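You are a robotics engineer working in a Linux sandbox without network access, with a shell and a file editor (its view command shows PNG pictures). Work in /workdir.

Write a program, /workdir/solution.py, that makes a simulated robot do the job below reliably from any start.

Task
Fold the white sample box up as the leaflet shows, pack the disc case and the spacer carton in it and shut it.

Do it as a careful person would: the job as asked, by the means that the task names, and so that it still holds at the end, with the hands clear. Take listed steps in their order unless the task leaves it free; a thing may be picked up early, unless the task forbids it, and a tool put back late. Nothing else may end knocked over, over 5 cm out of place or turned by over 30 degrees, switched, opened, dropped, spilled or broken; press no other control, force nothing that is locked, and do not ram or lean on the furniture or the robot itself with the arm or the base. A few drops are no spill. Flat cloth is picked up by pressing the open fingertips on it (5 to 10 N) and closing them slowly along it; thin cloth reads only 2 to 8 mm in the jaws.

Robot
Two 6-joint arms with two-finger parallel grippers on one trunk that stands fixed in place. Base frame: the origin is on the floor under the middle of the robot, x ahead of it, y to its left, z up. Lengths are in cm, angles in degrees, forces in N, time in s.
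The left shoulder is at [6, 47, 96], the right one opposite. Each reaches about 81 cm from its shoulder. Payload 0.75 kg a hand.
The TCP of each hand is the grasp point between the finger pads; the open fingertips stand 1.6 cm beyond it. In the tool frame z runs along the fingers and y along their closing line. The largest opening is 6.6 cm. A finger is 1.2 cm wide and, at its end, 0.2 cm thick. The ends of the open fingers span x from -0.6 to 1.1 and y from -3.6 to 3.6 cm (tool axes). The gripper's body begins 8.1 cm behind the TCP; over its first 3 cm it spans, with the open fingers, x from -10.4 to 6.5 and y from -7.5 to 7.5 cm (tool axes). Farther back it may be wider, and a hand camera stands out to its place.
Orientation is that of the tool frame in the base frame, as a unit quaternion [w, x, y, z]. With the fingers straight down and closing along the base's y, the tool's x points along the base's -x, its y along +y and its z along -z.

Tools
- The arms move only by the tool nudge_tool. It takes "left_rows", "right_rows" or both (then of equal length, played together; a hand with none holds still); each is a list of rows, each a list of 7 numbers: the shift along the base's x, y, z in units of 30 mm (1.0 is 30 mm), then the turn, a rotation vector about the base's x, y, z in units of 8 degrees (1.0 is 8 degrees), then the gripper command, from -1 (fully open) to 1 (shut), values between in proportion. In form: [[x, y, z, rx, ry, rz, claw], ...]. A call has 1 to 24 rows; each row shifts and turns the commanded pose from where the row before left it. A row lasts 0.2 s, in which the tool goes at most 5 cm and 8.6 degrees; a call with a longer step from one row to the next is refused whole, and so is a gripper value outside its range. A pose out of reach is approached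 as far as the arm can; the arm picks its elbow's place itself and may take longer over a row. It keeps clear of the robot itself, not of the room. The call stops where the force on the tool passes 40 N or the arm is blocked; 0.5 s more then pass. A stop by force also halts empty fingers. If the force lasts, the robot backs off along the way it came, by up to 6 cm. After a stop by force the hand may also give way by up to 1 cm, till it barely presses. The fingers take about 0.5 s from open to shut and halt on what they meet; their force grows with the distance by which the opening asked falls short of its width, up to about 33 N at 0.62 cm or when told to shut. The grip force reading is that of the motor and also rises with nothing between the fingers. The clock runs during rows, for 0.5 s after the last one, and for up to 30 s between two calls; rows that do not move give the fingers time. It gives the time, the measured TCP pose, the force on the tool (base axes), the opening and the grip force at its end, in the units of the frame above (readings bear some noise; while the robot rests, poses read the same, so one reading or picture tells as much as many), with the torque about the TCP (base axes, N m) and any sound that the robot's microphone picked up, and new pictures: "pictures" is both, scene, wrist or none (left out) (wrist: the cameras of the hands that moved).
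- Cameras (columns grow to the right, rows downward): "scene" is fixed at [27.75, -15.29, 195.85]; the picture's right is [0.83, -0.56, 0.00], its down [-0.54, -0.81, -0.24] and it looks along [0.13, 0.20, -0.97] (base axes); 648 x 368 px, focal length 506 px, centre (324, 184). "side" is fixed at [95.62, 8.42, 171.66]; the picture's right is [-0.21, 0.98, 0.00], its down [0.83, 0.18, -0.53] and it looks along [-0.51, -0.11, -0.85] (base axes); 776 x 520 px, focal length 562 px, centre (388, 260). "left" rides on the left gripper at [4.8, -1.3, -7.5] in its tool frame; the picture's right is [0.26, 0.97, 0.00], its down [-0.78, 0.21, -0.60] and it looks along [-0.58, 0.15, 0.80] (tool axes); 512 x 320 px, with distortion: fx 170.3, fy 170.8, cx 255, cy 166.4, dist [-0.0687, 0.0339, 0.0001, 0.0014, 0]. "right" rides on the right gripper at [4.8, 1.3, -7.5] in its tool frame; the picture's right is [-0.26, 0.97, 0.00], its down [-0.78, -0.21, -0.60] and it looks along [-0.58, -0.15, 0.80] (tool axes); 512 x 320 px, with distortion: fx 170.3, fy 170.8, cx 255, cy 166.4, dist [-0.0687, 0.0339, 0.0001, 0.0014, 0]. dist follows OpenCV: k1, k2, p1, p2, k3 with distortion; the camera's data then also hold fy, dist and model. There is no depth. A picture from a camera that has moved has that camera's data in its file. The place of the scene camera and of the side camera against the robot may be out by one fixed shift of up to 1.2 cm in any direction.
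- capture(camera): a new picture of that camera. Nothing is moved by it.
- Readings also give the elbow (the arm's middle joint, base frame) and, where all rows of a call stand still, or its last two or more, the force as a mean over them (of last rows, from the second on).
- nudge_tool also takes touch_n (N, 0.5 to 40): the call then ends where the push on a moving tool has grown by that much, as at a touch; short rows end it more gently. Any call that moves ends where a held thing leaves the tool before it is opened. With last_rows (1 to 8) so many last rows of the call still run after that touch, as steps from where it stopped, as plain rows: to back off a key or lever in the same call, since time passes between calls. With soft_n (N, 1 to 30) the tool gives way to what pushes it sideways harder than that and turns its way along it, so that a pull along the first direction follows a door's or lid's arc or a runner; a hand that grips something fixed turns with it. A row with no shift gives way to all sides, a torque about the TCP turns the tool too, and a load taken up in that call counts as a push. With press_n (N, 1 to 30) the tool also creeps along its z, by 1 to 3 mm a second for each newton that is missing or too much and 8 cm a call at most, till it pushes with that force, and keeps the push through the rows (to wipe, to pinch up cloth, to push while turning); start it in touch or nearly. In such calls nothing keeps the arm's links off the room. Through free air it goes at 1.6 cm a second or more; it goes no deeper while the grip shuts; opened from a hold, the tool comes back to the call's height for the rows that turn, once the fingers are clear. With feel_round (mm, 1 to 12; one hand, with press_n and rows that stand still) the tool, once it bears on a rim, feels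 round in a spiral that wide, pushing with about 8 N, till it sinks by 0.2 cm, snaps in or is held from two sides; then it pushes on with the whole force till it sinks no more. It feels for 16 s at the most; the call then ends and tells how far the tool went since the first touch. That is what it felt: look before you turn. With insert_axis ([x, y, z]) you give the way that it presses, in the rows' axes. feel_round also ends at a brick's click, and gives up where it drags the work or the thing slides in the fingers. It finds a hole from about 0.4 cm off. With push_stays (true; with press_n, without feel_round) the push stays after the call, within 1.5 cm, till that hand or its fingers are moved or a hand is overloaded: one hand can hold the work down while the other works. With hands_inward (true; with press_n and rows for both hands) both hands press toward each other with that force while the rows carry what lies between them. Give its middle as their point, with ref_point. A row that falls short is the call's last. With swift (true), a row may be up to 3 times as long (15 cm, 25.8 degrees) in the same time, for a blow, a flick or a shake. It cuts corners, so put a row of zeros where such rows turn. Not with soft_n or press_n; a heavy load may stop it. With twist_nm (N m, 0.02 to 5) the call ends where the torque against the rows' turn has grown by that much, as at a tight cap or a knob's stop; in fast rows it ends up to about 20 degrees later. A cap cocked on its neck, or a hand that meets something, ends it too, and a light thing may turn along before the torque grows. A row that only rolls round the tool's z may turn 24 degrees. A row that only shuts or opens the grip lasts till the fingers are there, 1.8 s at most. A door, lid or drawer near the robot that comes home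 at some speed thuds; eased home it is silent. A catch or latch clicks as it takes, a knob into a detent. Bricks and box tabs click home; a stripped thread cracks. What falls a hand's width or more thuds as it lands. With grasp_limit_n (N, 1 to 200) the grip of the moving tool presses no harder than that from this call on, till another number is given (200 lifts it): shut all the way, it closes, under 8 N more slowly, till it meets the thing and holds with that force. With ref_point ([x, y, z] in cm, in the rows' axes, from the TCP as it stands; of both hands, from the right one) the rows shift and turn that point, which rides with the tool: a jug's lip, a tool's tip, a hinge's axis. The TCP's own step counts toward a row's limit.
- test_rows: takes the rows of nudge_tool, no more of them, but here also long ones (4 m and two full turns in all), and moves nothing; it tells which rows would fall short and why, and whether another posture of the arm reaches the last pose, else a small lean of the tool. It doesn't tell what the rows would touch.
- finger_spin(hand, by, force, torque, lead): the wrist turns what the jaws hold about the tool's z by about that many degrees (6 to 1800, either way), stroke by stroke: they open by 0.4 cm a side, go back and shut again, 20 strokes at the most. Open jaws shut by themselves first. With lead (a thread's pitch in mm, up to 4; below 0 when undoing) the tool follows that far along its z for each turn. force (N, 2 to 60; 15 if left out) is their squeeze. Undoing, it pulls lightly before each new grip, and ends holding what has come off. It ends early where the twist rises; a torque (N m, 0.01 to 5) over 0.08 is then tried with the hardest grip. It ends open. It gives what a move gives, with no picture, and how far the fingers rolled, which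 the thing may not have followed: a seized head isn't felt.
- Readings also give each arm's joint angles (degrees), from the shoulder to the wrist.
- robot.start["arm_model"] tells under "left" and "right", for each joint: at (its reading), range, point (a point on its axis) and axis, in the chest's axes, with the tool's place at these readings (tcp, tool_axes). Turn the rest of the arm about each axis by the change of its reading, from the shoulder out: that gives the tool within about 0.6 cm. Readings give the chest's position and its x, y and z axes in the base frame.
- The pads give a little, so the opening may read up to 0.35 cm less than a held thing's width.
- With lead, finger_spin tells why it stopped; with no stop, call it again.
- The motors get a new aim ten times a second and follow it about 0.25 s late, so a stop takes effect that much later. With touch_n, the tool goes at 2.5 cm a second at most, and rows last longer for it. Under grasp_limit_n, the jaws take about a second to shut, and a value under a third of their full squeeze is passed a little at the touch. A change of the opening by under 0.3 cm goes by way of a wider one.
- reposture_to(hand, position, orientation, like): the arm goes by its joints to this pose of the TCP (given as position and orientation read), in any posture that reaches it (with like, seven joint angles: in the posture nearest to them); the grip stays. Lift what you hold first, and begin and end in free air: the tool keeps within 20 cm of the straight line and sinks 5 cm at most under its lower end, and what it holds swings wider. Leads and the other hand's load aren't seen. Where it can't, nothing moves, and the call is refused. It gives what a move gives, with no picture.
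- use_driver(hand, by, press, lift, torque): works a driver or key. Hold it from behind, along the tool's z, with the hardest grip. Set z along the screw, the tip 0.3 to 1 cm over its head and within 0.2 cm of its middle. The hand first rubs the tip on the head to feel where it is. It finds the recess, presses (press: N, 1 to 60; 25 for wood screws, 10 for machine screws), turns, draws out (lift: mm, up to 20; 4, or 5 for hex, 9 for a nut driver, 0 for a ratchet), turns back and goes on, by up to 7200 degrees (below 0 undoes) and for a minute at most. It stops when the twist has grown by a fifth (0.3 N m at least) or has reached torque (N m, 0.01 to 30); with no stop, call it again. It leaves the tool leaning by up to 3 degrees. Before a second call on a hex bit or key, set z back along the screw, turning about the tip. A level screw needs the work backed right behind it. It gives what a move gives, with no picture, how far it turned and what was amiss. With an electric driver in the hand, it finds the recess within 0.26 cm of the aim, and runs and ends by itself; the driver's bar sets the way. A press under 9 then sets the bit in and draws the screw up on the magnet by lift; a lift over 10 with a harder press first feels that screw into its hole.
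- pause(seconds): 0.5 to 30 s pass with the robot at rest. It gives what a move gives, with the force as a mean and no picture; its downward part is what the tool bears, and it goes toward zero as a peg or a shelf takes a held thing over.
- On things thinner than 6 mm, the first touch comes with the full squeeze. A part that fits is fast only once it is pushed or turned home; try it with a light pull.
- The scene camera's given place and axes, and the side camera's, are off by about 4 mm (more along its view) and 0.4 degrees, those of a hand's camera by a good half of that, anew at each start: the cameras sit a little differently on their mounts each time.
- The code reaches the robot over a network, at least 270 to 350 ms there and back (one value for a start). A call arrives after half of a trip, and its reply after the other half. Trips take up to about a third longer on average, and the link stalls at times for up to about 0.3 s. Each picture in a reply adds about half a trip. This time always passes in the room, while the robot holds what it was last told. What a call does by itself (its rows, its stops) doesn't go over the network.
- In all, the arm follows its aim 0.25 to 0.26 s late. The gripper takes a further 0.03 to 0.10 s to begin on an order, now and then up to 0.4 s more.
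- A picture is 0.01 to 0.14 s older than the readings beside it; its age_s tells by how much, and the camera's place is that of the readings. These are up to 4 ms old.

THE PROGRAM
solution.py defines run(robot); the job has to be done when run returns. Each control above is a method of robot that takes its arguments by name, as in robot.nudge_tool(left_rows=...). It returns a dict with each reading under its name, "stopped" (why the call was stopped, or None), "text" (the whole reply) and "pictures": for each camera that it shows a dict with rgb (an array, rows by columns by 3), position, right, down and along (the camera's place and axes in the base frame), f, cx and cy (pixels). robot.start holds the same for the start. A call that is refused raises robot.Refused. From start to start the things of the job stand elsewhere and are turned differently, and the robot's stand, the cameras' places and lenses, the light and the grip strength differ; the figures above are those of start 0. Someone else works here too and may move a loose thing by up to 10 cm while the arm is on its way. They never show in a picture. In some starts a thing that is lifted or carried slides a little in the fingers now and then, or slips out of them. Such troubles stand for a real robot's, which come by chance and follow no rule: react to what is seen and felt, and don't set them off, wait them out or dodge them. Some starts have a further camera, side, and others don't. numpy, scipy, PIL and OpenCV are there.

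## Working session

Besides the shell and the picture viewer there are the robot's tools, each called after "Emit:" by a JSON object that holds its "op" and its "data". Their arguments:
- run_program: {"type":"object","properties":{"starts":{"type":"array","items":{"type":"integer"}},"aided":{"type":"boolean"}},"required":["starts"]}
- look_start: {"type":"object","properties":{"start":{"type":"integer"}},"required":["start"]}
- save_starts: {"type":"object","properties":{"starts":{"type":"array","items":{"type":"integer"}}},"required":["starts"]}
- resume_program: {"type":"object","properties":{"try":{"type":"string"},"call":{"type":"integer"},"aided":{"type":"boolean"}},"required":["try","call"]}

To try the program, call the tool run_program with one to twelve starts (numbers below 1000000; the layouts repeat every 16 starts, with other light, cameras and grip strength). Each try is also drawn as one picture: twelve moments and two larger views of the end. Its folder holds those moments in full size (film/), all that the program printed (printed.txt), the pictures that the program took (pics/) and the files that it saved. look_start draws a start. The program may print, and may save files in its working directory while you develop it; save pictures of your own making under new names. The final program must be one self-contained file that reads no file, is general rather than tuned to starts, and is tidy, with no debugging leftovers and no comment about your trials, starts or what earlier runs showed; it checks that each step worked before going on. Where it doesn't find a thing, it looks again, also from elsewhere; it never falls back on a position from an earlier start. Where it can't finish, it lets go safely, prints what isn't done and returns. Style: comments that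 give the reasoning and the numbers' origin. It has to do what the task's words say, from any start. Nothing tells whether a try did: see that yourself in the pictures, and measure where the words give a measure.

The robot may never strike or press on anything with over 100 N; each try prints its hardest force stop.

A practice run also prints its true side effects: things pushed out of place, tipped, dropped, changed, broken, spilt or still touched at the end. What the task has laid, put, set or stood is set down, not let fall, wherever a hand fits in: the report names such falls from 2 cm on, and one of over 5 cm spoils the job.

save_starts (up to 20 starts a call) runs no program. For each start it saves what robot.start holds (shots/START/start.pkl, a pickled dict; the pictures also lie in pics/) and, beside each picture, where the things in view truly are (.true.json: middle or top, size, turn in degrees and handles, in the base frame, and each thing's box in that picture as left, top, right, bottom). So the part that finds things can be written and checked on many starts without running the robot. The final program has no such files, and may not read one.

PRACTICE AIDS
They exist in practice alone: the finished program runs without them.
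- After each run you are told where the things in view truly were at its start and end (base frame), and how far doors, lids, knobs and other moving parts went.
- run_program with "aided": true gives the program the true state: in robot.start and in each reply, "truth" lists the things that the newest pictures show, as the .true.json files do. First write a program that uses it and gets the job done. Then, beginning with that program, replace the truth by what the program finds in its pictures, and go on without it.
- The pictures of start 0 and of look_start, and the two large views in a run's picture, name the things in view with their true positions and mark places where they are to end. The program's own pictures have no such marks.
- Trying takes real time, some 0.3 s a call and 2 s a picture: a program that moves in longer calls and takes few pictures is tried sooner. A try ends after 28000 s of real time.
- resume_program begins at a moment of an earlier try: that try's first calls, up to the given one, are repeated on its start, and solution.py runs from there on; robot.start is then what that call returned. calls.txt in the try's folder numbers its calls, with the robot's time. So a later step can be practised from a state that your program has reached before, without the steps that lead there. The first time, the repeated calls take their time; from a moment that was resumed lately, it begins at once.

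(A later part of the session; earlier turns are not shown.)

```bash
cd /workdir; cat src/i_fold.py
```

```text
# ---------------------------------------------------------------- folding

PRESS = 24.0     # a planted fingertip holds about half of this sideways
NIPS = (26, 15), (28, 15), (24, 12), (28, 12)       # press and grip (N) that are tried in turn on a flat flap


def peak_for(rest):
    """A crease springs back to five eighths of the angle that it was bent to, less 4 degrees. Its
    friction also keeps it at any angle up to 15 degrees short of that."""
    return (rest + 4) / 0.625


class Folder(Finder):
    """The steps that fold the blank."""

    def __init__(self, robot):
        super().__init__(robot)
        self.roles = make_roles()
        self.todo = list(self.roles)
        self.set = {}       # the angles to which flaps have sprung back

    def choose(self, step):
        """Hands and settings for a step. If none will do, the box is moved to where some will."""
        for _ in range(4):
            plan = self.plan(self.roles[step]) or not self.handles() and self.plan(self.roles[step], least=-0.7)
            if plan:
                self.park(*(hand for hand in HANDS if hand not in dict(plan)))
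                return plan
            self.relocate([step] + [other for other in self.todo if other != step and other in self.roles])
        raise Failed("no hand reaches the %s" % step)

    def handles(self):
        return [flap for flap in SIDES + LID_FLAPS if self.tracker.angles()[flap] > 45]

    def find_place(self, steps, pinch):
        """The nearest place to which the box can be drawn and where most of the next steps can be
        done: the boxes on the way there, the hand and the settings of its pinch."""
        B, c = self.tracker.box()
        outline = marks(fold(self.tracker.angles()))[0][::3]
        footing = np.array([(x, y, 0) for x in (-4, 4) for y in (0, 12)])

        def room(box):
            return min(self.clearance(outline @ box[0].T + box[1], 0) - 2, -self.table.distance(footing @ box[0].T + box[1]).max())

        moves = [(x, y, yaw) for x in range(-24, 25, 2) for y in range(-30, 31, 2) for yaw in range(-63, 64, 7)]
        least, best, most = min(0, room((B, c)) - 0.01), None, 0
        for x, y, yaw in sorted(moves, key=lambda m: np.hypot(np.hypot(m[0], m[1]), 0.3 * m[2])):
            end = rot(EZ, yaw) @ B, c + vec(x, y, 0)
            if not (26 < end[1][0] < 56 and abs(end[1][1]) < 25) or room(end) < 0:
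                continue
            if not all(self.plan(self.roles[step], end, 1.0) for step in steps[most::-1]):
                continue
            way = [(rot(EZ, s * yaw) @ B, c + s * vec(x, y, 0)) for s in np.linspace(0, 1, 8)]
            if min(map(room, way)) < least:
                continue
            pinches = []
            for hand in HANDS:
                costs = np.full((len(way), len(pinch.cost)), np.inf)
                for row, box in zip(costs, way):
                    index, cost, _ = self.options(hand, pinch, box, 0, ())
                    row[index] = cost
                pinches.append((costs.max(0).min(), hand, costs.max(0).argmin()))
            cost, hand, index = min(pinches)
            if cost < np.inf:
                best, most = (way, hand, pinch.settings[index]), most + 1
                while most < len(steps) and self.plan(self.roles[steps[most]], end, 1.0):
                    most += 1
                if most == len(steps):
                    break
        self.found = most
        return best

    def relocate(self, steps):
        """Draws the box over the table by one of its upright flaps."""
        place = self.handles() and self.find_place(steps, pinch_role(self.handles(), self.tracker.angles()))
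        if not place:
            raise Failed("the box cannot be brought to where a hand reaches the %s" % steps[0])
        way, hand, settings = place
        self.park(HANDS[hand == "left"])
        p, R = self.pinch(hand, settings)
        self.move(hand, *((c + B @ (p + 0.1 * EZ), B @ R) for B, c in way), step=1)
        self.settle(hand, within=0.3)
        self.note("drawn", hand, self.found)
        self.tracker.put(*way[-1])
        self.unpinch(hand, settings)
        self.measure(hand, {settings[0]: (self.tracker.angles()[settings[0]], 3)}, 1.5)

    def pinch(self, hand, settings):
        angles = self.tracker.angles()
        self.approach(hand, *pinch_pose(settings, angles, 5), 3.5)
        self.go(hand, pinch_pose(settings, angles), (None, None, 0), (), (), (), grasp_limit_n=25)
        if not 0.05 < self.arms[hand].gap < 0.6:
            raise Stopped("the fingers missed the %s" % settings[0])
        return pinch_pose(settings, angles)

    def unpinch(self, hand, settings):
        """Leaves a flap as far folded as it will stay; its friction keeps it where it is left."""
        flap, angles = settings[0], self.tracker.angles()
        if self.set.get(flap, 0) > 75:
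            angles[flap] = 89 if flap in SIDES else self.set[flap]
            self.go(hand, (*pinch_pose(settings, angles), None, 0 * EZ), (), step=0.3)
            self.tracker.expect(flap, angles[flap], 2)
        self.go(hand, (*pinch_pose(settings, angles), 3.5), (), pinch_pose(settings, angles, 5))

    def approach(self, hand, p, R, opening):
        """Takes a hand to a pose in free air by the box, and corrects it by its own camera."""
        if np.linalg.norm(self.local(hand)[0] - p) > 3 or np.trace(self.local(hand)[1].T @ R) < 2.8:
            self.travel(hand, *self.world(p, R)[:2], opening)
        self.go(hand, (p, R, opening))
        self.sight(hand, p, R)

    def sight(self, hand, p, R):
        for _ in range(3):
            self.settle(hand, *self.world(p, R)[:2])
            self.watch(hand)
            if np.linalg.norm(self.local(hand)[0] - p) < 0.35:
                break

    def measure(self, hand, guesses, slid=0.5):
        """Finds the box again, and the angles of hinges given as name: (guess, spread)."""
        self.tracker.disturb(slid, 3 * slid)
        for hinge, (guess, spread) in guesses.items():
            self.tracker.expect(hinge, guess, spread)
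        if slid > 0.6:
            self.look("scene")
        self.look(hand, guesses)

    def bent(self, flap):
        angles = self.tracker.angles()
        return angles[flap] + (angles["top"] if flap == "inner" else 0)

    def plant(self, hand, p, R, force):
        """Sets the fingertips down lightly, and only then presses: near its shoulder an arm is so
        stiff that 3 mm make 15 N. Returns how much higher than expected they have come to stand."""
        self.go(hand, (p, R), (None, None, None, -7 * EZ), step=0.4)
        higher = np.clip(self.local(hand)[0][2] - p[2], -0.6, 0.6)
        self.go(hand, (p + higher * EZ, R, None, -force * EZ), ())
        self.note("planted %.2f" % higher, hand, force)
        return higher

    def level(self, hand, flap, pose, tilt):
        """Rolls the pressed hand until the outer fingertip only just bears on the table. The
        torque about the TCP tells how the load is shared. Returns the tilt that was found."""
        arm, axis = self.arms[hand], self.tracker.box()[0] @ cross(PANELS[flap][2], EZ)
        below = False       # whether the outer tip has been felt to bear
        for _ in range(14):
            outer = 0.5 + axis @ arm.torque / (PRESS * arm.gap)
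            below |= outer > 0.3
            if below and outer < 0.3 or tilt < -7:
                break
            self.note("level %.2f" % outer, hand, tilt)
            tilt += (0.5 if outer > 0.75 else 0.25) if below else -0.7
            self.go(hand, pose(tilt), ())
        return tilt

    def stroke(self, hand, flap, settings, press, grip):
        """Plants one fingertip inside the hinge, nips the flap's edge with the other one and rolls
        the hand over the planted tip."""
        arm, (depth, _, inset), angle = self.arms[hand], edge_of(flap), self.bent(flap)
        flat, overhang, higher = angle < 6, depth * np.cos(np.radians(angle)), 0.0
        if not flat:    # the farther inside, the faster the flap rises; for the inner wall both hinges now bend
            inset = np.clip(OPEN - 0.65 - overhang, inset + 0.85 * (flap == "inner"), 2.2)
        span = inset + overhang
        tilt, wide = np.interp(angle, (6, 6.1, 10, 18), (-3, -0.5, 0, 3)), min(OPEN, span + 0.6 + angle / 30)

        def pose(tilt, gap=wide, lift=0.0):
            return straddle(flap, settings, inset, tilt, gap, lift + higher)[:2]

        self.approach(hand, *pose(tilt, wide, 1.5 + depth * np.sin(np.radians(angle))), wide)
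        self.sight(hand, *pose(tilt, wide, 0.8))
        higher = self.plant(hand, *pose(tilt), np.interp(angle, (6, 25), (PRESS, 17)))
        # The hand has to move in step with the jaws, or they drag the planted tip.
        if flat:
            tilt = self.level(hand, flap, pose, tilt)
            self.go(hand, (*pose(tilt, span), span - 1.5), (), (), (), (), grasp_limit_n=5)
            self.note("shut", hand, span)
            peak, tilt = self.pry(hand, PANELS[flap][2], pose, tilt, span, press, grip)
        else:
            self.go(hand, *((*pose(tilt, gap), gap) for gap in np.arange(span - 0.7, wide - 0.3, 0.4)[::-1]), (),
                    grasp_limit_n=np.interp(angle, (6, 25), (12, 7)))
            self.note("shut", hand, span)
            tilt = self.roll_up(hand, pose, tilt)
            peak = tilt + np.degrees(np.arccos(np.clip((arm.gap - inset * np.cos(np.radians(tilt))) / depth, 0, 1))) - 8
        # The flap is let go while the box is still held down, lest its spring push the box away.
        arm.opening, arm.twist = arm.gap, np.zeros(3)
        self.go(hand, (*pose(tilt, arm.gap), None, -9 * EZ), (*pose(tilt, OPEN), OPEN), (None, None, None, 0 * EZ), pose(tilt, OPEN, 1), step=0.4)
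        self.go(hand, pose(0, OPEN, 5.5))
        rest = max(angle, 0.625 * peak - 9 * (1 + 0.5 * (flap == "inner")))
        self.measure(hand, {flap: (rest, 8 if flat else 12)}, 1.0 if peak > 90 else 0.4)

    def pry(self, hand, out, pose, tilt, span, press, grip):
        """On a flat flap only friction carries the edge and holds the planted tip. It is scarcest at
        14 to 17 degrees, where the crease begins to yield, so there the hand presses as hard as the
        force stop allows, leans against the edge, and keeps its soft wrist from twisting under the
        one-sided load. What little set a slipped stroke leaves lets the next one get the fingertip
        under the edge. Returns the angle to which the flap has come, and the hand's tilt."""
        arm, B = self.arms[hand], self.tracker.box()[0]
        gap, peak, force, yaw = min(span, arm.gap + 0.1), 0, PRESS, 0
        if gap > span - 0.7:
            self.go(hand, pose(tilt + 1, gap))
            for end in np.r_[tilt + np.r_[2.5, 6:20:2], 24, 32, 40]:
                force = np.clip(force + 0.6 * ((press if end < 20 else 22) - arm.force[2]), 18, 34)
                yaw += 0.3 * arm.torque[2]
                arm.twist = B @ (force * gap / 2 * cross(out, EZ) + yaw * EZ)
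                self.go(hand, *((*pose(t, gap * (1 - 0.05 * (t / 33) ** 2)), None, -force * EZ - 3 * out)
                                for t in np.linspace(tilt, end, 4)[1:]), grasp_limit_n=grip)
                tilt = end
                self.note("tilt", hand, tilt)
                if self.reply[hand + "_grip_force"] < 3:
                    break
                peak = 1.2 * tilt
        return peak, tilt

    def roll_up(self, hand, pose, tilt):
        """The edge of a flap that stands ajar slides up the finger once it meets it steeply enough.
        So the jaws shut on as long as they can, and the hand rolls on whenever they stall."""
        arm = self.arms[hand]
        while tilt < 38:
            gap = arm.gap
            if gap < arm.opening + 0.5 and arm.opening > 1.6:
                end = max(1.2, arm.opening - 1.2)
                self.go(hand, *((*pose(tilt, g), g) for g in ((gap + end) / 2, end)), (), ())
            else:
                tilts = np.linspace(tilt, 40 if gap < 1.8 else min(40, tilt + 9), 12 if gap < 1.8 else 5)[1:]
                self.go(hand, *(pose(t, gap) for t in tilts))
                tilt = tilts[-1]
            self.note("roll", hand, tilt)
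        return tilt

    def overbend(self, hand, flap, settings, peak, seconds=8):
        """Plants one fingertip as far inside the hinge as the jaws allow, and with the other one
        presses the standing flap down toward it. The lever is two thirds of that inset, which
        keeps the hand's tilt under 42 degrees."""
        depth, angle, (_, hinge, out, _) = edge_of(flap)[0], self.bent(flap), PANELS[flap]
        double = flap == "inner"        # its two hinges act like one between them, above the board
        shift, rise, higher = 0.35 * double, 0.35 * double, 0.0
        M, t = fold(self.tracker.angles())[flap]
        overhang = (M @ (hinge + depth * out - CARD / 2 * EZ) + t - hinge) @ out
        inset = min(5.0 if double else 5.6, OPEN - 0.55 - overhang - shift)       # the outer finger passes the edge by 0.55 cm
        lever, inward = 0.67 * inset - CARD / 2 - rise, -out
        if inset < depth - 0.3:         # the flap's edge would meet the planted finger
            peak = min(peak, 157)

        def pose(tilt, gap, lift=0.0):
            return straddle(flap, settings, inset + shift, tilt, gap, lift + higher)

        self.approach(hand, *pose(3, OPEN, 6.2))
        self.go(hand, pose(3, OPEN, 0.7))
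        higher = self.plant(hand, *pose(3, OPEN)[:2], 18)
        way = []
        for theta in np.radians(np.arange(peak, angle, -6)[::-1]):
            side = CARD / 2 + rise
            x, z = inset + lever * np.cos(theta) + side * np.sin(theta), rise + lever * np.sin(theta) - side * np.cos(theta) - CARD / 2
            help_ = 2 * np.sin(theta) * np.clip((np.degrees(theta) - angle) / 40, 0, 1)
            way.append((*pose(np.degrees(np.arctan2(z, x)), np.hypot(x, z)), help_ * inward - 18 * EZ))
        self.go(hand, *way, (), step=1, grasp_limit_n=200)
        self.note("over", hand, peak)
        self.call("pause", seconds=seconds)
        self.note("held", hand, peak)
        self.go(hand, *((*point[:3], -10 * EZ) for point in way[::-2]), (None, None, None, 0 * EZ), step=1)
        self.go(hand, pose(20, 6.2, 1), pose(3, OPEN, 3), pose(3, OPEN, 6.2), (pose(3, OPEN, 6.5)[0] + 3 * inward,))
        # A side that is laid right over swings its ears outward, as they meet the blank.
        ears = {ear: (np.interp(peak, (140, 165), (0, -35)), 10) for ear in EARS if PANELS[ear][0] == flap}
        self.measure(hand, {flap: (max(angle, 0.625 * peak - 9 * (1 + double)), 6), **ears}, 1.0)

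    def crease(self, flap, goal, within=4):
        """Bends a flap that lies flat until it stays at the angle goal."""
        extra = 0
        for attempt in range(20):
            angle = self.set[flap] = self.bent(flap)
            if angle > goal - within:
                return
            (hand, settings), = self.choose(flap)
            try:
                if angle < 50:
                    self.stroke(hand, flap, settings, *NIPS[attempt % len(NIPS)])
                else:
                    self.overbend(hand, flap, settings, min(178, peak_for(goal) + 8 + 12 * (flap == "inner") + extra))
                    extra += min(4, goal - self.bent(flap))
            except Stopped:
                self.withdraw(hand, OPEN)
                self.go(hand, straddle(flap, settings, 1, 0, OPEN, 6.2))
                self.measure(hand, {flap: (angle + 10, 15)}, 1.5)
            if self.bent(flap) < angle + 2:     # the fingertip holds at some places and postures, and not at others
                role = self.roles[flap][0]
                role.cost += [0.6 * (along == settings[0]) + 0.2 * (flip == settings[2]) for along, _, flip in role.settings]
        raise Failed("the %s would not stay folded" % flap)

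    def hold(self, hand, p, R, gap):
        """Presses the blank to the table with both fingertips."""
        self.approach(hand, p + HOVER * EZ, R, gap)
        self.go(hand, (p + 0.7 * EZ,))
        self.go(hand, (p,), (None, None, None, -14 * EZ), step=0.4)

    def let_go(self, hand):
        self.go(hand, (None, None, None, 0 * EZ), (self.local(hand)[0] + HOVER * EZ,))

    def push(self, hand, poses, limit=6.0):
        """Follows poses against a resistance. The arm gives way by up to a centimetre for 3 N, so
        the force that it is missing is added as it goes, up to limit."""
        arm = self.arms[hand]
        for pose in poses:
            J = arm.fk(arm.q)[2][:3]
            miss = (arm.target()[0] - arm.pose()[0]) * [1, 1, 0]
            load = arm.load + 0.7 * np.linalg.solve(J / STIFFNESS @ J.T, miss)
            self.move(hand, (*self.world(*pose)[:3], load * min(1, limit / (np.linalg.norm(load) + 1e-9))), step=1)
            self.note("push", hand, np.linalg.norm(arm.load))

    def fold_ear(self, ear, goal=89):
        """One hand pinches the side and presses it down while the other one pushes the ear round."""
        (hand, R), (holder, settings) = self.choose(ear)
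        side, peak = PANELS[ear][0], peak_for(goal) + 6
        held = HELD if "front" in self.todo else 90     # the locked front wall keeps the sides upright
        if self.in_way(hand, holder, pinch_pose(settings, self.tracker.angles())):
            self.park(hand)
        self.pinch(holder, settings)
        self.go(holder, pinch_pose(settings, {side: held}), (None, None, None, -12 * EZ), step=0.3)
        self.tracker.expect(side, held, 3)
        for _ in range(3):
            angle = self.tracker.angles()[ear]
            angle = -62 if angle < 20 else angle - 25
            self.approach(hand, *ear_pose(ear, R, held, angle, 3.5))
            self.go(hand, *(ear_pose(ear, R, held, a) for a in np.arange(angle, 135, 12)))
            self.push(hand, [ear_pose(ear, R, held, peak)] * 3, 3)
            self.go(hand, *((*ear_pose(ear, R, held, a), 0 * EZ) for a in np.arange(peak, 62, -15)), ear_pose(ear, R, held, 65, 4))
            self.measure(hand, {ear: (goal, 7), side: (held, 3)}, 0.2)
            if self.tracker.angles()[ear] > goal - 7:
                break
            peak = min(165, peak + goal - self.tracker.angles()[ear])
        else:
            raise Failed("the %s would not stay folded" % ear)
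        self.unpinch(holder, settings)

    def in_way(self, hand, holder, spot):
        arm = self.arms[holder]
        q = arm.ik(*self.world(*spot)[:2])[0] - arm.error
        return between(self.arms[hand].balls(self.arms[hand].q), arm.balls(q)) < 9

    def brace(self, step):
        """Chooses both hands for a step and has the second one hold the floor down."""
        (hand, settings), (holder, spot), *rest = self.choose(step)
        if not self.arms[holder].load.any() or np.linalg.norm(self.local(holder)[0] - spot[0]) > 1 or np.trace(self.local(holder)[1].T @ spot[1]) < 2.9:
            for each in HANDS:
                if self.arms[each].load.any():
                    self.let_go(each)
            if self.in_way(hand, holder, spot):
                self.park(hand)
            self.hold(holder, *spot)
        return hand, settings, *rest

    def raise_front(self):
        """Lifts the front wall by the inner wall, so that it stays ajar and a fingertip gets under it."""
        hand, settings = self.brace("raise")
        angle = self.tracker.angles()["front"]
        self.approach(hand, *front_pinch(settings, angle, 4.5)[:2], 4)
        self.go(hand, (*front_pinch(settings, angle)[:2], 4), (None, None, 0), (), (), (), grasp_limit_n=20)
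        self.note("pinched", hand, 0)
        self.go(hand, *(front_pinch(settings, a) for a in np.linspace(angle, 42, 8)), step=0.5)
        self.note("raised", hand, 50)
        self.call("pause", seconds=4)
        self.go(hand, *(front_pinch(settings, a) for a in (34, 26, 18)), (None, None, 4), (), (*front_pinch(settings, 18, 4.5)[:2], OPEN))
        self.measure(hand, {"front": (20, 5), "inner": (self.tracker.angles()["inner"] - 5, 5)}, 0.2)

    def see_front(self):
        """The front wall may lie flat, stand ajar, have sprung back, be wedged between the sides, or be locked."""
        rolled = self.tracker.angles()["top"], self.tracker.angles()["inner"]
        self.see_from_afar(FRONT, [(angle, *rolled) for angle in (0, 18, 35)] + [(52, 30, 88), (88, 30, 88), (90, 90, 90)])

    def redo(self, steps, reason):
        self.todo[:0] = steps
        raise Stopped(reason)

    def lock_front(self):
        """Raises the front wall with the outer finger, then rolls the inner wall over the ears
        with the inner finger and squeezes its tabs into the slots."""
        angle, clicks = self.tracker.angles()["front"], self.clicks
        if angle > 80 and self.bent("inner") > 165 and clicks:     # it had locked before something stopped the step
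            return
        if angle < 9:
            self.redo(["raise"], "the front wall has not stayed ajar")
        hand, settings, (helper, (top, R)) = self.brace("front")
        u, z = spoke(5.9, angle)
        self.approach(hand, *front_pose(settings, u + 1.2, z + HOVER, 32, OPEN))
        self.go(hand, front_pose(settings, u + 1.2, max(z - 0.8, 0.5), 32, OPEN))
        self.settle(hand)
        self.note("beside", hand, 0)
        self.go(hand, *(front_lift(settings, a) for a in np.arange(angle - 5, 70, 6)), step=0.7, grasp_limit_n=25)
        self.note("lift", hand, 70)
        self.push(hand, [front_lift(settings, a) for a in (76, 82, 84, 84)], 4)
        self.push(hand, [front_roll(settings, a) for a in (70, 85, 100, 110, 120, 130, 140, 150, 160, 170, 180)], 4)
        self.go(hand, (None, None, 0), (), (), ())
        self.note("squeezed", hand, 0)
        for hinge, angle in (("front", 90), ("top", 55), ("inner", 124)):
            self.tracker.expect(hinge, angle, 1)
        self.let_go(helper)
        self.approach(helper, top + 3.5 * EZ, R, 0)
        self.go(helper, (top + 0.8 * EZ,))
        self.go(helper, (top,))
        # The inner wall only slides down while the jaws ease off. A light press brings its tabs
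        # to the floor, the squeeze then draws them over the slots, and a hard press snaps them in.
        for press in (27, 30, 32):
            self.go(helper, (None, None, None, -15 * EZ), (), step=0.3)
            self.go(hand, (None, None, 1.02), (), (), (None, None, 1.35), ())
            self.note("open", hand, 1.35)
            self.arms[hand].goal = self.arms[hand].q.copy()
            self.go(hand, (front_roll(settings, 180)[0], None, 1.35), (None, None, 0), (), (), (), grasp_limit_n=200)
            self.note("squeezed", hand, 0)
            self.go(helper, (None, None, None, -press * EZ), ())
            self.note("pressed", helper, press)
            self.go(hand, (None, None, 1.02), (), (), (None, None, 1.35), ())
            self.note("open", hand, 1.35)
            if self.clicks > clicks:
                break
        self.go(hand, (None, None, 0), (), (), (), (None, None, 1.02), (), (), (None, None, 1.35), ())     # for the second tab
        self.let_go(helper)
        p, R, _ = front_roll(settings, 180)
        self.go(hand, (p, R, None, 0 * EZ), (p, R, 2.6), (), (p + 6 * EZ,), (None, None, OPEN))
        if self.clicks == clicks:
            raise Stopped("the front wall's tabs have not clicked home")
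        for hinge in FRONT + SIDES + EARS[2:]:
            self.tracker.expect(hinge, 90, 0.7)
        self.measure(hand, {}, 0.6)
```

```bash
cd /workdir; cat src/j_pack.py src/k_job.py
```

```text
# ---------------------------------------------------------------- packing

# Grips, as the hand's lean, its distance from the item's middle and its roll. Only the upright ones fit
# between the box's walls; the others reach up to 9 cm farther.
UPRIGHT = [(lean, 0, 0) for lean in (0, 10, -10, 18, -18, 25, -25, 30)]
EASY, PACKING = grasp_role(UPRIGHT[:-1], {}), grasp_role(UPRIGHT, {})
FETCHING = grasp_role([(lean, off, roll) for lean in (0, 14, -14, 26, -26, 38, -38, -46) for off in (0, 2, 3.8)
                       for roll in (0, -10, 10) if abs(lean) > 20 or not off], {})
# States of back wall and lid before the lid is swung over: flat, sunk, raised, and bent at the wrong hinge.
LID_AJAR = [(0, 0), (12, 1), (LID_LOW, 1), (3, 23)]


class Packer(Folder):
    """The steps that fill the box and shut it."""

    def __init__(self, robot):
        super().__init__(robot)
        self.todo[-1:-1] = [item.name for item in self.items]
        self.stowed = set()
        self.carried = None
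        self.swung = False      # whether the lid has been swung over

    def raise_back(self):
        """Lifts the lid by a wing, so that it stays ajar and a finger gets under its end later."""
        hand, settings = self.brace("back")
        start = self.lid_rise()
        self.approach(hand, *lid_pinch(settings, start, 5), 3.5)
        self.go(hand, lid_pinch(settings, start), (None, None, 0), (), (), (), grasp_limit_n=14)
        self.note("pinched", hand, 0)
        if not 0.05 < self.arms[hand].gap < 0.6:
            raise Stopped("the fingers missed the %s" % settings[0])
        for totals in np.split(np.linspace(start, LID_UP, 18), 3):
            self.go(hand, *(lid_pinch(settings, total) for total in totals), step=1)
            self.note("lid", hand, totals[-1])
        self.call("pause", seconds=3)
        self.go(hand, *(lid_pinch(settings, total) for total in np.linspace(LID_UP, 38, 8)), (None, None, 3), (), lid_pinch(settings, 38, 5), step=1.5)
        self.see(hand, LID, LID_AJAR)
        self.let_go(HANDS[hand == "left"])
        angles = self.tracker.angles()
        if angles["back"] < 12 < angles["lid"]:     # the lid has bent instead: an ear that leans outward blocks the wall
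            for ear in EARS[:2]:
                self.tracker.expect(ear, 70, 8)
            self.redo(EARS[:2], "the back wall is blocked")
        if self.lid_rise() < 14:
            raise Stopped("the back wall has not stayed up")

    def lid_rise(self):
        """The angle under which the lid's end is seen from the foot of the back wall."""
        M, t = fold(self.tracker.angles())["lid"]
        _, y, z = M @ PANELS["tuck"][1] + t - PANELS["back"][1]
        return max(0.0, np.degrees(np.arctan2(z, y)))

    def see_lid(self):
        """Once it has been swung over, the lid may also have sprung back, stand on its tuck or be
        shut. While the spacer's colour shows in the box, it is not shut."""
        view, (B, c) = self.picture("scene"), self.tracker.box()
        within = view.pixels(np.mgrid[-7:7:40j, -7:1:20j, 2:3].reshape(3, -1).T @ B.T + c)
        states = [(40, 25), (52, 53), (72, 48), (72, 62)] + [(90, 90)] * int(view.sample(tints(view)["yellow"], within).mean() < 0.012)
        self.see_from_afar(LID, LID_AJAR + states * self.swung)

    def grasps(self, item, hand, role, ground=None, least=0.0):
        """For each grip with which this hand reaches the item, the cost and the settings."""
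        (B, c), found = self.tracker.box(), {}
        walls = standing(self.tracker.angles()) @ B.T + c
        for index, cost, balls in zip(*self.options(hand, role, ground or item.ground(), least, [item.name])):
            if (cdist(balls[-1], walls).min(1, initial=99) > RADII).all():
                found.setdefault(role.settings[index][0], (cost, role.settings[index]))
        return found

    def rim(self, item, ground):
        return border(item.size / 2, 2) @ ground[0].T + ground[1]

    def fits(self, item, ground):
        """Whether an item can lie there, on the table and with room for the fingers."""
        rim, placed = self.rim(item, ground), self.tracker.placed()
        blank = np.vstack([marks(placed)[0][::3], *(R @ vec(*PANELS[name][3].mean(0), 0) + t for name, (R, t) in placed.items())])
        return (self.table.distance(rim).max() < -1 and self.clearance(rim + EZ, 0, [item.name]) > 2
                and cdist(rim[:, :2], blank[:, :2]).min() > 2.8)

    def aside(self, item, ground):
        """How far an item would lie from the blank if that lay where both hands reach it best."""
        lid = np.sign(self.tracker.box()[0][1, 1])
        return Solid.block((28, 56, 50), vec(42, 7 * lid, TABLE)).distance(self.rim(item, ground)).min()

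    def find_stowage(self, item):
        """Hand, settings there and here, and the place that is most out of the way."""
        options = {hand: self.grasps(item, hand, FETCHING) for hand in HANDS}
        hands, far = [hand for hand in HANDS if options[hand]], 8 if "front" in self.todo else 0
        grounds = [(rot(EZ, yaw), c) for c in self.on_table(2, -3) for yaw in range(0, 180, 15)
                   if any(np.linalg.norm(c - self.arms[hand].shoulder) < 72 for hand in hands)]
        for ground in sorted(grounds, key=lambda g: 0.05 * np.linalg.norm(g[1] - item.c) - min(far, self.aside(item, g))):
            for hand in hands:
                if self.grasps(item, hand, EASY, ground, 1.0) and self.fits(item, ground):
                    there = self.grasps(item, hand, FETCHING, ground, 0.5)
                    grips = sorted(there.keys() & options[hand].keys(), key=lambda g: there[g][0] + options[hand][g][0])
                    if grips:
                        return hand, options[hand][grips[0]][1], there[grips[0]][1], ground
        return None

    def find_rake(self, item):
        """The hand and its way for the shortest pull after which the item can be gripped."""
        B, c = item.ground()
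        for pull in (4, 7, 10, 13):
            for out in (EY, -EY, EX, -EX):
                end = B, c - pull * B @ out
                if self.fits(item, end) and any(self.grasps(item, hand, FETCHING, end, 1.0) for hand in HANDS):
                    plan = self.plan([rake_role(item.size, out)], (B, c), ignore=[item.name])
                    if plan:
                        return plan[0]
        return None

    def clear(self, items):
        """Moves one of these items to where it is out of the way and easy to pick, or at least
        rakes it to where it can be gripped."""
        for item in items:
            stowage = self.find_stowage(item)
            if stowage:
                hand, here, there, ground = stowage
                self.pick(hand, item, here)
                self.place(hand, item, there, lambda: ground, 4)
                return self.stowed.add(item.name)
        for item in items:
            rake = self.find_rake(item)
            if rake:
                return self.rake(item, *rake)
        raise Failed("no hand reaches the %s" % items[0].name)

    def reach(self, hand, item, p, R, opening):
        """Takes a hand to a pose given in the item's frame, and corrects it by its own camera."""
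        def pose():
            B, c = item.ground()
            return B @ p + c, B @ R

        if np.linalg.norm(self.arms[hand].pose()[0] - pose()[0]) > 3:
            self.park(HANDS[hand == "left"])
            self.travel(hand, *pose(), opening)
        self.settle(hand, *pose())
        self.locate(hand, item)

    def rake(self, item, hand, settings):
        p, R, out = settings
        self.reach(hand, item, p + 3 * EZ, R, 0.0)
        B, c = item.ground()
        p, out = B @ p + c, B @ out
        self.settle(hand, p + EZ, B @ R)
        self.move(hand, (p,), (None, None, None, -8 * EZ), (p - 4.5 * out, None, None, -8 * EZ - 2 * out),
                  (None, None, None, 0 * EZ), (p - 4.2 * out + 4 * EZ,), step=0.5)
        self.park(hand)
        self.seek_item(item)

    def pick(self, hand, item, settings):
        arm = self.arms[hand]

        def pose(lift):
            (B, c), (p, R) = item.ground(), grasp_pose(settings, lift)
            return B @ p + c, B @ R

        for lift in (4, 2.3):
            self.reach(hand, item, *grasp_pose(settings, lift), OPEN)
        self.settle(hand, *pose(2.3))
        self.move(hand, pose(0), step=0.7)
        self.note("down", hand, 0)
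        self.move(hand, (None, None, item.size[1] - 1), (), (), (), (), grasp_limit_n=25)
        self.note("gripped", hand, 0)
        if abs(arm.gap - item.size[1]) > 0.5:
            raise Stopped("the fingers missed the %s" % item.name)
        item.attach(arm)
        origin = item.ground()
        self.carried = hand, item, settings, lambda: origin, 4      # how to put it back
        self.solids.pop(item.name, None)
        self.move(hand, pose(3), step=1)

    def place(self, hand, item, settings, ground, height):
        """Sets a held item down from that height. ground tells the axes and the point on which
        it is to lie; the item may have slid in the fingers, so it is looked at first."""
        arm = self.arms[hand]

        def pose(lift, off=0):
            (B, c), (p, R) = ground(), grasp_pose(settings, lift)
            return B @ p + c - off, B @ R

        self.travel(hand, *pose(height))
        for _ in range(2):
            self.settle(hand, *pose(height))
            view = self.watch(hand)
        item.follow(arm)
        share = item.fit(view, np.r_[0.6, 0.6, 0.4, np.radians((5, 5, 5))])
        self.note("in hand %.2f" % share, hand, 0)
        off = (item.c - arm.pose()[0] + pose(0)[0] - ground()[1]) * [1, 1, 0]
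        item.attach(arm)
        self.settle(hand, *pose(height, off))
        self.move(hand, pose(0.7, off), step=1)
        arm.held, self.carried = np.zeros((0, 3)), None
        self.move(hand, pose(0, off), (None, None, None, -5 * EZ), step=0.3)
        self.note("set", hand, 0)
        self.move(hand, (None, None, item.size[1] + 0.8, 0 * EZ), (), (), pose(3, off), pose(height + 0.5, off), step=1.2)
        item.R, item.c = ground()[0], ground()[1] + item.size[2] / 2 * EZ
        self.locate(hand, item)

    def pack(self, item):
        for _ in range(10):
            options = {hand: self.grasps(item, hand, PACKING) for hand in HANDS}
            if any(options.values()):
                break
            self.clear([item] + [other for other in self.loose if other is not item and other.name not in self.stowed])
        else:
            raise Failed("no hand reaches the %s" % item.name)
        hand = min(HANDS, key=lambda h: min(options[h].values(), default=(np.inf,))[0])
        self.roles[item.name] = [grasp_role(options[hand], self.tracker.angles(), item.spot, 6.3, [hand])]
        (hand, settings), = self.choose(item.name)
        self.pick(hand, item, options[hand][settings[0]][1])
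        self.place(hand, item, settings, lambda: (self.tracker.box()[0], self.world(item.spot)[0]), 6.3)
        if np.linalg.norm(item.ground()[1] - self.world(item.spot)[0]) > 1.5:
            raise Stopped("the %s lies amiss" % item.name)
        self.loose.remove(item)
        del self.solids[item.name]

    def shut(self):
        """One hand steadies the box while the other one swings the lid over until the tuck stands on
        the front wall. The first hand then pushes the tuck off the wall, and the lid goes home."""
        self.see_lid()
        if self.is_shut():
            return
        hand, settings = self.brace("lid")
        helper = HANDS[hand == "left"]
        spot = self.arms[helper].target()
        B, c = self.tracker.box()
        x, R = ((spot[0] - c) @ B)[0], B.T @ spot[1]
        total = np.clip(self.lid_rise() - 3, 10, 70)

        def tucking(y, z=6.5):
            return vec(x, y - 0.48 * abs(R[1, 0]), z), R, 0.0

        self.approach(hand, *lid_push(settings, total, 2))
        self.swung = True
        self.go(hand, *(lid_push(settings, t) for t in np.arange(total, 143, 3)), lid_push(settings, 143), step=1.2)
        self.note("over", hand, 143)
        self.go(helper, (None, None, None, 0 * EZ), tucking(-9, 7.2), tucking(-11.5, 7.2), step=1)
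        self.go(hand, *(lid_push(settings, t) for t in (148, 153, 158, 162)), step=0.6)
        self.note("hover", hand, 162)
        self.go(helper, tucking(-9.8, 7.2), step=0.5)
        self.settle(helper, within=0.2)
        self.note("near", helper, 162)
        self.push(helper, [tucking(y, 7.2) for y in (-8.6, -8, -7.5, -7.5)], 5)
        self.go(hand, lid_push(settings, 165), step=0.3)
        self.note("down", hand, 165)
        self.push(helper, [tucking(-7.7, 6.6)], 5)
        self.go(hand, lid_push(settings, 168.5), step=0.3)
        self.note("in", hand, 168.5)
        self.go(helper, (*tucking(-11.5, 6.8), 0 * EZ), step=1)
        self.note("left", hand, 168.5)
        self.go(hand, lid_push(settings, 180), (None, None, None, -10 * EZ), (), step=0.4)
        self.note("pressed", hand, 0)
        self.let_go(helper)
        self.let_go(hand)
        self.see_lid()
        if not self.is_shut():
            raise Stopped("the lid has not stayed shut")

    def is_shut(self):
        return sum(self.tracker.angles()[hinge] for hinge in LID) > 170

# ---------------------------------------------------------------- the job

class Job(Packer):
    """Takes the steps in turn, and takes a step again if something stopped it."""

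    def tidy(self):
        """Clears the items out of the place where the blank is folded."""
        for _ in range(5 * ("front" in self.todo)):
            items = [item for item in self.loose if item.name not in self.stowed and self.aside(item, item.ground()) < 2]
            if items:
                self.clear(items)

    def next_step(self):
        """The box can be moved only by a flap that stands, so any flap in reach may come first."""
        if self.handles():
            return self.todo[0]
        # The box creeps a little under the strokes, so a flap with reach to spare is better.
        for flaps, spare in ((SIDES, 2), (SIDES, 0.7), (LID_FLAPS, 1), (SIDES + LID_FLAPS, 0), (SIDES + LID_FLAPS, -0.7)):
            for flap in flaps:
                if self.plan(self.roles[flap], least=spare):
                    return flap
        raise Failed("no hand reaches a flap of the box")

    def glance(self):
        """Someone may have moved an item."""
        view = self.picture("scene")
        for item in self.loose:
            before = item.c
            if self.spot_item(view, item) and np.linalg.norm(item.c - before) > 3:
                self.stowed.discard(item.name)

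    def perform(self, step):
        # The front wall locks only between upright sides. The tuck has to meet the front wall
        # from outside, so it stays short of square.
        goals = {**dict.fromkeys(SIDES, (94, 4)), "inner": (90, 4), **dict.fromkeys(LID_FLAPS, (92, 4)), "tuck": (80, 3)}
        if step in goals:
            self.crease(step, *goals[step])
        elif step in EARS:
            self.fold_ear(step)
        elif step in ("raise", "front", "back", "lid"):
            {"raise": self.raise_front, "front": self.lock_front, "back": self.raise_back, "lid": self.shut}[step]()
        else:
            self.pack(next(item for item in self.items if item.name == step))

    def free_hands(self):
        """Puts back what a hand still carries, and lifts the hands off the work. Returns those."""
        if self.carried and self.arms[self.carried[0]].grips():
            with suppress(Stopped):
                self.place(*self.carried)
        self.carried = None
        low = [hand for hand, arm in self.arms.items() if arm.pose()[0][2] < TABLE + 22]
        for arm in self.arms.values():
            arm.held = np.zeros((0, 3))
        for hand in sorted(low, key=lambda h: self.arms[h].load[2], reverse=True):
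            with suppress(Stopped):
                self.withdraw(hand)
        return low

    def recover(self, step):
        """After a stop, nothing is taken for granted that the step may have changed."""
        hinges = chain(step) if step in EARS else [step] * (step in HINGES and step not in FRONT[:1] + LID)
        guesses = {hinge: (self.tracker.angles()[hinge], 12) for hinge in hinges}
        for hand in sorted(self.free_hands(), key=lambda h: np.linalg.norm(self.local(h)[0]))[:1]:
            if guesses:
                self.measure(hand, guesses, 1.0)
        if step in ("raise", "front"):
            self.see_front()
        if step in LID:
            self.see_lid()
        self.park(*HANDS)
        self.tracker.disturb(0.5, 1.5)
        self.look("scene")
        if self.tracker.share < 0.75:
            self.seek("box", self.spot_box_nearby)
        for item in self.loose:
            self.seek_item(item)

    def work(self):
        step, stopped, stops = None, False, Counter()
        while self.todo:
            try:
                if stopped:
                    self.recover(step)
                step, stopped = None, False
                self.glance()
                self.tidy()
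                step = self.next_step()
                self.perform(step)
                self.todo.remove(step)
            except Failed as stop:
                self.note("STOP " + str(stop), "left", stops[step])
                stops[step] += 1
                stopped = True
                if stops[step] > 7:
                    raise
        self.park(*HANDS)


def run(robot):
    job = Job(robot)
    try:
        job.survey()
        job.work()
    except (Failed, robot.Refused) as failure:
        with suppress(Failed, robot.Refused):
            job.free_hands()
            job.park(*HANDS)
        print("Not done, because %s: %s" % (failure, ", ".join(job.todo)))
```

```bash
cd /workdir; cat src/h_find.py
```

```text
# ---------------------------------------------------------------- finding the things

def tints(view):
    """Maps of a picture, 1 where it is clearly so: wood, white board (wood: -1), blue, yellow."""
    smooth = cv2.GaussianBlur(view.rgb, (0, 0), 0.6)
    r, g, b = np.moveaxis(smooth / smooth[view.blue >= np.percentile(view.blue, 98)].mean(0), -1, 0)
    warm = (r - b) / (r + b + 0.2)      # the table's top has 0.25 to 0.35, a beige floor 0.12
    wood = ((warm - 0.13) / 0.07).clip(0, 1)
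    return {"wood": wood, "white": (1 - wood) * ((b - 0.42) / 0.15).clip(0, 1) * (view.dark == 0) - wood,
            "blue": ((b - r) / (r + b + 0.4) / 0.1 - 0.35).clip(0, 1),
            "yellow": ((2 * g - r - b) / (r + g + b + 0.5) / 0.07 - 0.3).clip(0, 1)}


def places_round(middle, reach, step):
    steps = np.arange(-reach, reach + step / 2, step)
    return np.stack(np.meshgrid(middle[0] + steps, middle[1] + steps, TABLE), -1).reshape(-1, 3)


def matches(view, image, rim, ring, places, yaws, step):
    """Places on the table and yaws at which the points rim lie on the most of an image and the
    points ring on the least, best first, each with the difference of the two means."""
    points, weights = np.vstack([rim, ring]), np.r_[np.ones(len(rim)) / len(rim), -np.ones(len(ring)) / len(ring)]

    def scores(places, yaws, order):
        grids = (view.pixels(places[:, None] + points @ rot(EZ, yaw).T) for yaw in yaws)
        return np.array([view.sample(image, uv, order) * view.shows(uv, 0) @ weights for uv in grids])

    coarse = scores(places, yaws, 0)
    while True:
        j, i = np.unravel_index(coarse.argmax(), coarse.shape)
        c, yaw = places[i], yaws[j]
        coarse[np.ix_(np.abs(wrap(yaws - yaw)) < 30, np.linalg.norm(places - c, axis=1) < 4 * step)] = -2
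        for part in (2, 4, 8):
            near, turns = places_round(c, 3 * step / part, step / part), yaw + (yaws[1] - yaws[0]) / part * np.arange(-3, 4)
            fine = scores(near, turns, 1)
            j, i = np.unravel_index(fine.argmax(), fine.shape)
            c, yaw = near[i], turns[j]
        yield c, yaw, fine.max()


def border(half, spacing):
    """Points along a rectangle round the origin."""
    x, y = (np.linspace(-h, h, int(2 * h / spacing) + 2) for h in half[:2])
    return np.array([(a, b, 0) for a in x for b in y[[0, -1]]] + [(a, b, 0) for a in x[[0, -1]] for b in y[1:-1]])


class Item:
    """A block to be packed: its size, its colour, its spot on the box's floor, its axes and middle."""

    def __init__(self, name, size, tint, spot):
        self.name, self.size, self.tint, self.spot = name, vec(*size), tint, vec(0, spot, CARD)
        self.R, self.c = np.eye(3), None

    def corners(self):
        return (np.mgrid[-1:2:2, -1:2:2, -1:2:2].reshape(3, -1).T * self.size / 2) @ self.R.T + self.c

    def yaw(self):
        return np.degrees(np.arctan2(self.R[1, 0], self.R[0, 0]))

    def ground(self):
        """Level axes along it, and the point under its middle."""
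        return rot(EZ, self.yaw()), self.c - self.size[2] / 2 * EZ

    def attach(self, arm):
        p, R = arm.pose()
        self.in_hand, arm.held = (R.T @ self.R, (self.c - p) @ R), (self.corners() - p) @ R

    def follow(self, arm):
        p, R = arm.pose()
        self.R, self.c = R @ self.in_hand[0], p + R @ self.in_hand[1]

    def spot_in(self, view, places, step):
        """Finds it lying flat by the coloured rim of its top."""
        top = self.size[2] * EZ
        image = cv2.dilate(tints(view)[self.tint], np.ones((2, 2)))
        c, yaw, score = next(matches(view, image, border(self.size / 2 - 0.3, 1.2) + top, border(self.size / 2 + 1.8, 2) + top,
                                     places, np.arange(0, 180, 8), step))
        self.score = score
        if score > 0.33:
            self.R, self.c = rot(EZ, yaw), c + top / 2
        return score > 0.33

    def silhouette(self, eye):
        """Points along its outline as seen from eye, and the outline's direction at each."""
        side = (eye - self.c) @ self.R
        rows = []
        for k, i, j in ((0, 1, 2), (1, 2, 0), (2, 0, 1)):
            for a in (1, -1):
                for b in (1, -1):
                    if (a * side[i] > self.size[i] / 2) != (b * side[j] > self.size[j] / 2):
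                        e = self.R.T * self.size[:, None] / 2
                        rows += [(self.c + a * e[i] + b * e[j] + s * e[k], self.R[:, k])
                                 for s in np.linspace(-0.85, 0.85, int(self.size[k] / 0.4))]
        return np.array(rows).transpose(1, 0, 2)

    def fit(self, view, spread):
        """Fits its outline to a close picture; spread is how far it may be off, in cm along and in
        radians about the base's axes. Returns the share of the outline that was found."""
        image, start, z = cv2.GaussianBlur(tints(view)[self.tint], (0, 0), 0.8), (self.R, self.c), np.zeros(6)
        for radius in (24, 18, 12, 8, 5, 3, 2.5):
            X, along = self.silhouette(view.p)
            uv = view.pixels(X)
            normal = (view.pixels(X + 0.05 * along) - uv)[:, ::-1] * [1, -1]
            normal *= (np.sign(((uv - view.pixels(self.c)) * normal).sum(1)) / (np.linalg.norm(normal, axis=1) + 1e-9))[:, None]
            offsets = np.arange(-radius, radius + 0.1, 0.5)
            grid = uv[:, None] + normal[:, None] * offsets[:, None]
            clear = view.shows(grid, 5) & (view.sample(view.dark, grid + 4 * normal[:, None], 0) == 0)
            slope = -np.gradient(view.sample(image, grid), 0.5, axis=1) * clear
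            miss, found = offsets[(slope * np.exp(-0.3 * (offsets / radius) ** 2)).argmax(1)], slope.max(1) > 0.1
            g = np.stack([((view.pixels(X + 0.01 * e) - uv) * normal).sum(1) / 0.01 for e in np.eye(3)], 1)
            A, step = np.hstack([g, cross(X - self.c, g)]) * spread, np.zeros(6)
            for _ in range(5):
                weight = 0.2 * found / (1 + ((miss - A @ step) / (radius / 3)) ** 2)
                step = np.linalg.solve(A.T @ (A * weight[:, None]) + np.eye(6), A.T @ (weight * miss) - z)
            z = z + step
            self.R, self.c = turn((z * spread)[3:]) @ start[0], start[1] + (z * spread)[:3]
        found &= np.abs(miss - A @ step) < 1.5
        share = found.sum() / max(30, clear[:, len(offsets) // 2].sum())
        self.last = uv, found, z
        if share < 0.5:
            self.R, self.c = start
        return share


def make_items():
    """Side by side across the box, they leave room for the fingers, the wings and the tuck."""
    return [Item("disc case", (12.8, 5.4, 2.3), "blue", 3.5), Item("spacer carton", (11.5, 5.0, 2.2), "yellow", -3.0)]


class Finder(Planner):
    """Finds the table, the box, the leaflet and the items."""

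    def __init__(self, robot):
        super().__init__(robot)
        self.items = make_items()
        self.loose = list(self.items)       # those that are not yet packed
        self.leaflet_score = 0

    def on_table(self, step, beyond):
        places = places_round((50, 5), 65, step)
        return places[self.table.distance(places) < beyond]

    def spot_table(self, view):
        """The top is what the wood spans. Where something light lies beyond an edge, a wall stands."""
        places, maps = places_round((50, 5), 75, 0.5), tints(view)
        uv = view.pixels(places)
        wood = ((view.sample(maps["wood"], uv) > 0.6) & view.shows(uv)).reshape(301, 301).astype(np.uint8)
        _, labels, stats, _ = cv2.connectedComponentsWithStats(cv2.morphologyEx(wood, cv2.MORPH_OPEN, np.ones((5, 5))))
        seen = places[(labels.ravel() > 0) & (stats[labels.ravel(), 4] > 400), :2]      # patches of over 100 cm^2
        if len(seen) < 4000:
            return False
        corners = cv2.approxPolyDP(cv2.convexHull(seen.astype(np.float32)), 0.8, True)[:, 0]
        corners, planes = np.c_[corners, np.full(len(corners), TABLE)], []
        for i, (a, b) in enumerate(zip(corners, np.roll(corners, -1, 0))):
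            out = unit(cross(b - a, EZ))
            if out[0] > -0.95 or a[0] > 23:     # else it only passes out of sight, under the platform
                planes.append((*out, out @ a))
            wall, uv = Solid([(*-out, -out @ a)]), view.pixels(np.linspace(a, b, 20) + 8 * out)
            if ((view.sample(maps["white"], uv) > 0.5) & view.shows(uv)).mean() > 0.5 and np.linalg.norm(b - a) > 20:
                if min(wall.distance(arm.shoulder) for arm in self.arms.values()) > 8:
                    self.solids["wall %d" % i] = wall
        self.table = Solid(planes)
        return True

    def spot_box(self, view, places, yaws):
        """Finds the box, folded as it is believed to be, by its white shape against the wood."""
        tracker = self.tracker
        (B, c), before = tracker.box(), (tracker.x, tracker.P)
        eye = (view.p - c) @ B
        grid = np.mgrid[-24:25:2, -28:45:2, 0:1][..., 0].transpose(1, 2, 0).astype(float)
        shape = (first_hit(fold(tracker.angles()), eye, grid.reshape(-1, 3))[0] >= 0).reshape(grid.shape[:2])
        found = matches(view, tints(view)["white"], grid[shape & ~binary_erosion(shape)],
                        grid[binary_dilation(shape) & ~shape], places, yaws, 2)
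        most, best = 0, before
        for _, (c, yaw, _) in zip(range(8), found):
            tracker.x, tracker.P = (a.copy() for a in before)
            tracker.put(rot(EZ, yaw), c)
            tracker.disturb(1.5, 4)
            tracker.update(view)
            share, count = tracker.share, tracker.count
            if share > 0.7 and count > 80 and share * count > most:
                most, best = share * count, (tracker.x, tracker.P)
            if share > 0.85 and count > 150:
                break
        tracker.x, tracker.P = best
        tracker.publish()
        return most > 0

    def spot_leaflet(self, view):
        """The leaflet is a sheet of 42 by 29.7 cm that leans back to a height of 26.5 cm. Its upper
        part may stand against a white wall, so only the wood round its lower part counts. Seen
        whole, it scores 2."""
        def sheet(points):
            return np.array([(x, -9.65 + 0.45 * up, 0.89 * max(up, 0)) for x, up in points])

        across = np.linspace(-19, 19, 9)
        rim = sheet([(x, up) for x in across for up in (1.5, 12, 24)] + [(x, up) for x in (-20.5, -19.5, 19.5, 20.5) for up in (4, 9, 15)])
        ring = sheet([(x, -3) for x in across] + [(x, up) for x in (-22.5, -21.5, 21.5, 22.5) for up in (1, 5, 9)])
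        places = self.on_table(2, 6)
        places = places[cdist(places, marks(self.tracker.placed())[0][::5]).min(1) > 9]
        c, yaw, score = next(matches(view, tints(view)["white"], rim, ring, places, np.arange(0, 360, 6), 2))
        if score > max(1.25, self.leaflet_score):
            self.leaflet_score = score
            self.leaflet = c, yaw
            self.solids["leaflet"] = Solid([(1, 0, 0, 20.4), (-1, 0, 0, 20.4), (0, 1, 0, 10), (0, -0.89, 0.45, 9.2), (0, 0, 1, 27)],
                                           c, rot(EZ, yaw))
        return self.leaflet_score > 1.4

    def spot_item(self, view, item):
        found = item.spot_in(view, self.on_table(1, 2), 1)
        if found:
            self.solids[item.name] = Solid.block(item.size, item.c, item.R)
        return found

    def views(self):
        """Pictures of the table, for as long as something is looked for: from the fixed cameras,
        again with the arms out of their way, and from the hands' cameras."""
        fixed = [camera for camera in ("scene", "side") if camera in self.robot.start["pictures"]]
        yield from map(self.picture, fixed)
        if not any(len(arm.held) or arm.load.any() for arm in self.arms.values()):
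            self.park(*HANDS)
            yield from map(self.picture, fixed)
            for hand, arm in self.arms.items():
                for x, y in ((22, 10), (30, 40), (42, 20)):
                    self.travel(hand, arm.shoulder + vec(x, -y * np.sign(arm.shoulder[1]), 9), DOWN, OPEN)
                    yield self.picture(hand)
                    yield self.picture("scene")
                self.park(hand)

    def seek(self, name, spot):
        if not any(map(spot, self.views())):
            raise Failed("the %s is not to be seen" % name)

    def seek_item(self, item):
        self.seek(item.name, lambda view: self.spot_item(view, item))

    def locate(self, hand, item):
        """Fits an item that lies flat to a picture from a hand's camera."""
        view, before = self.picture(hand), item.c
        spread = np.r_[1, 1, 0.3, np.radians((1, 1, 4))]
        share = item.fit(view, spread)
        if share < 0.6:
            if not item.spot_in(view, places_round(before, 14, 1), 1) or item.fit(view, spread) < 0.6:
                item.c = before
                raise Stopped("the %s is not where it was" % item.name)
        self.note("located %.2f" % share, hand, np.linalg.norm(item.c - before))
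        self.solids[item.name] = Solid.block(item.size, item.c, item.R)
        if np.linalg.norm(item.c - before) > 3:
            raise Stopped("the %s has moved" % item.name)

    def spot_box_nearby(self, view):
        yaws = np.degrees(self.tracker.x[3]) + np.arange(-48, 49, 6)
        return self.spot_box(view, places_round(self.tracker.box()[1], 14, 2), yaws)

    def watch(self, hand):
        """A look at the box with a hand's camera. If that fits badly, the scene camera tells
        whether the box is still where it was."""
        view = self.look(hand)
        share, (B, c) = self.tracker.share, self.tracker.box()
        if share < 0.7:
            scene = self.look("scene")
            share = max(share, self.tracker.share)
            if self.tracker.share < 0.75 and not self.spot_box_nearby(scene) and share < 0.55:
                raise Stopped("the box is not where it was")
            if np.linalg.norm(self.tracker.box()[1] - c) + 15 * np.linalg.norm(rotvec(B.T @ self.tracker.box()[0])) > 2.5:
                raise Stopped("the box has moved")
        return view

    def cover(self, view, white):
        """The white board, less the wood, within the outline of the modelled box. Beside one mark
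        lie about 15 px of it for each 2 cm that the outline is off."""
        mask = np.zeros(white.shape, np.uint8)
        for name, (R, t) in self.tracker.placed().items():
            cv2.fillPoly(mask, [np.rint(view.pixels(PANELS[name][3] @ R[:, :2].T + t)).astype(np.int32)], 1)
        return white[mask > 0].sum() / 15

    def see(self, camera, hinges, states):
        """Tells in which of several states, given as angles, some hinges are."""
        view = self.picture(camera)
        white = tints(view)["white"]
        self.tracker.disturb(0.5, 1.5)
        self.tracker.best_case(view, [{hinge: (angle, 4) for hinge, angle in zip(hinges, state)} for state in states],
                               lambda: 0 if camera in HANDS else self.cover(view, white))
        self.note("seen " + " ".join("%.0f" % self.tracker.angles()[hinge] for hinge in hinges), "left", self.tracker.share)

    def see_from_afar(self, hinges, states):
        for hands in ((), HANDS):       # once for the hands to get away, and once with a free view
            self.park(*hands)
            self.see("scene", hinges, states)

    def calibrate(self, hand, count=5):
        """Looks at the blank in postures that differ widely, which tells the joints' zero errors."""
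        arm, rng = self.arms[hand], self.tracker.rng
        poses = [(rng.uniform((-9, -16, 6), (9, 22, 10)), rot(EZ, rng.uniform(-180, 180)) @ DOWN @ rot(EY, rng.uniform(5, 35)))
                 for _ in range(1500)]
        role = Role([(0, pose, [(*pose, OPEN)]) for pose in poses], {})
        seen = [arm.q * [1, 1, 1, 0, 1, 0]]
        for _ in range(count):
            index = self.options(hand, role, self.tracker.box(), 1.5, ())[0]
            if not len(index):
                break
            B, c = self.tracker.box()
            q = arm.ik(role.p[index, 0] @ B.T + c, B @ role.R[index, 0])[0]
            pick = cdist(q * [3, 3, 3, 1, 1, 0.5], np.array(seen) * [3, 3, 3, 1, 1, 0.5]).min(1).argmax() if len(seen) > 1 else 0
            seen.append(q[pick])
            self.travel(hand, *self.world(*role.settings[index[pick]])[:2], OPEN)
            with suppress(Stopped):
                self.watch(hand)
        self.park(hand)

    def survey(self):
        """Until the leaflet is found, the hands stay above its height."""
        self.solids["leaflet"] = Solid([(0, 0, 1, TABLE + 27)])
        self.park(*HANDS)
        self.seek("table", self.spot_table)
        self.seek("box", lambda view: self.spot_box(view, self.on_table(2, 8), np.arange(0, 360, 6)))
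        if not any(map(self.spot_leaflet, self.views())) and not self.leaflet_score:
            raise Failed("the leaflet is not to be seen")
        for item in self.items:
            self.seek_item(item)
        for hand in HANDS:
            self.calibrate(hand)
        # The scene camera's place against the arms is known now, and with it that of all it shows.
        view = self.look("scene")
        self.leaflet_score -= 0.15
        self.spot_table(view)
        self.spot_leaflet(view)
        for item in self.items:
            self.spot_item(view, item)
```

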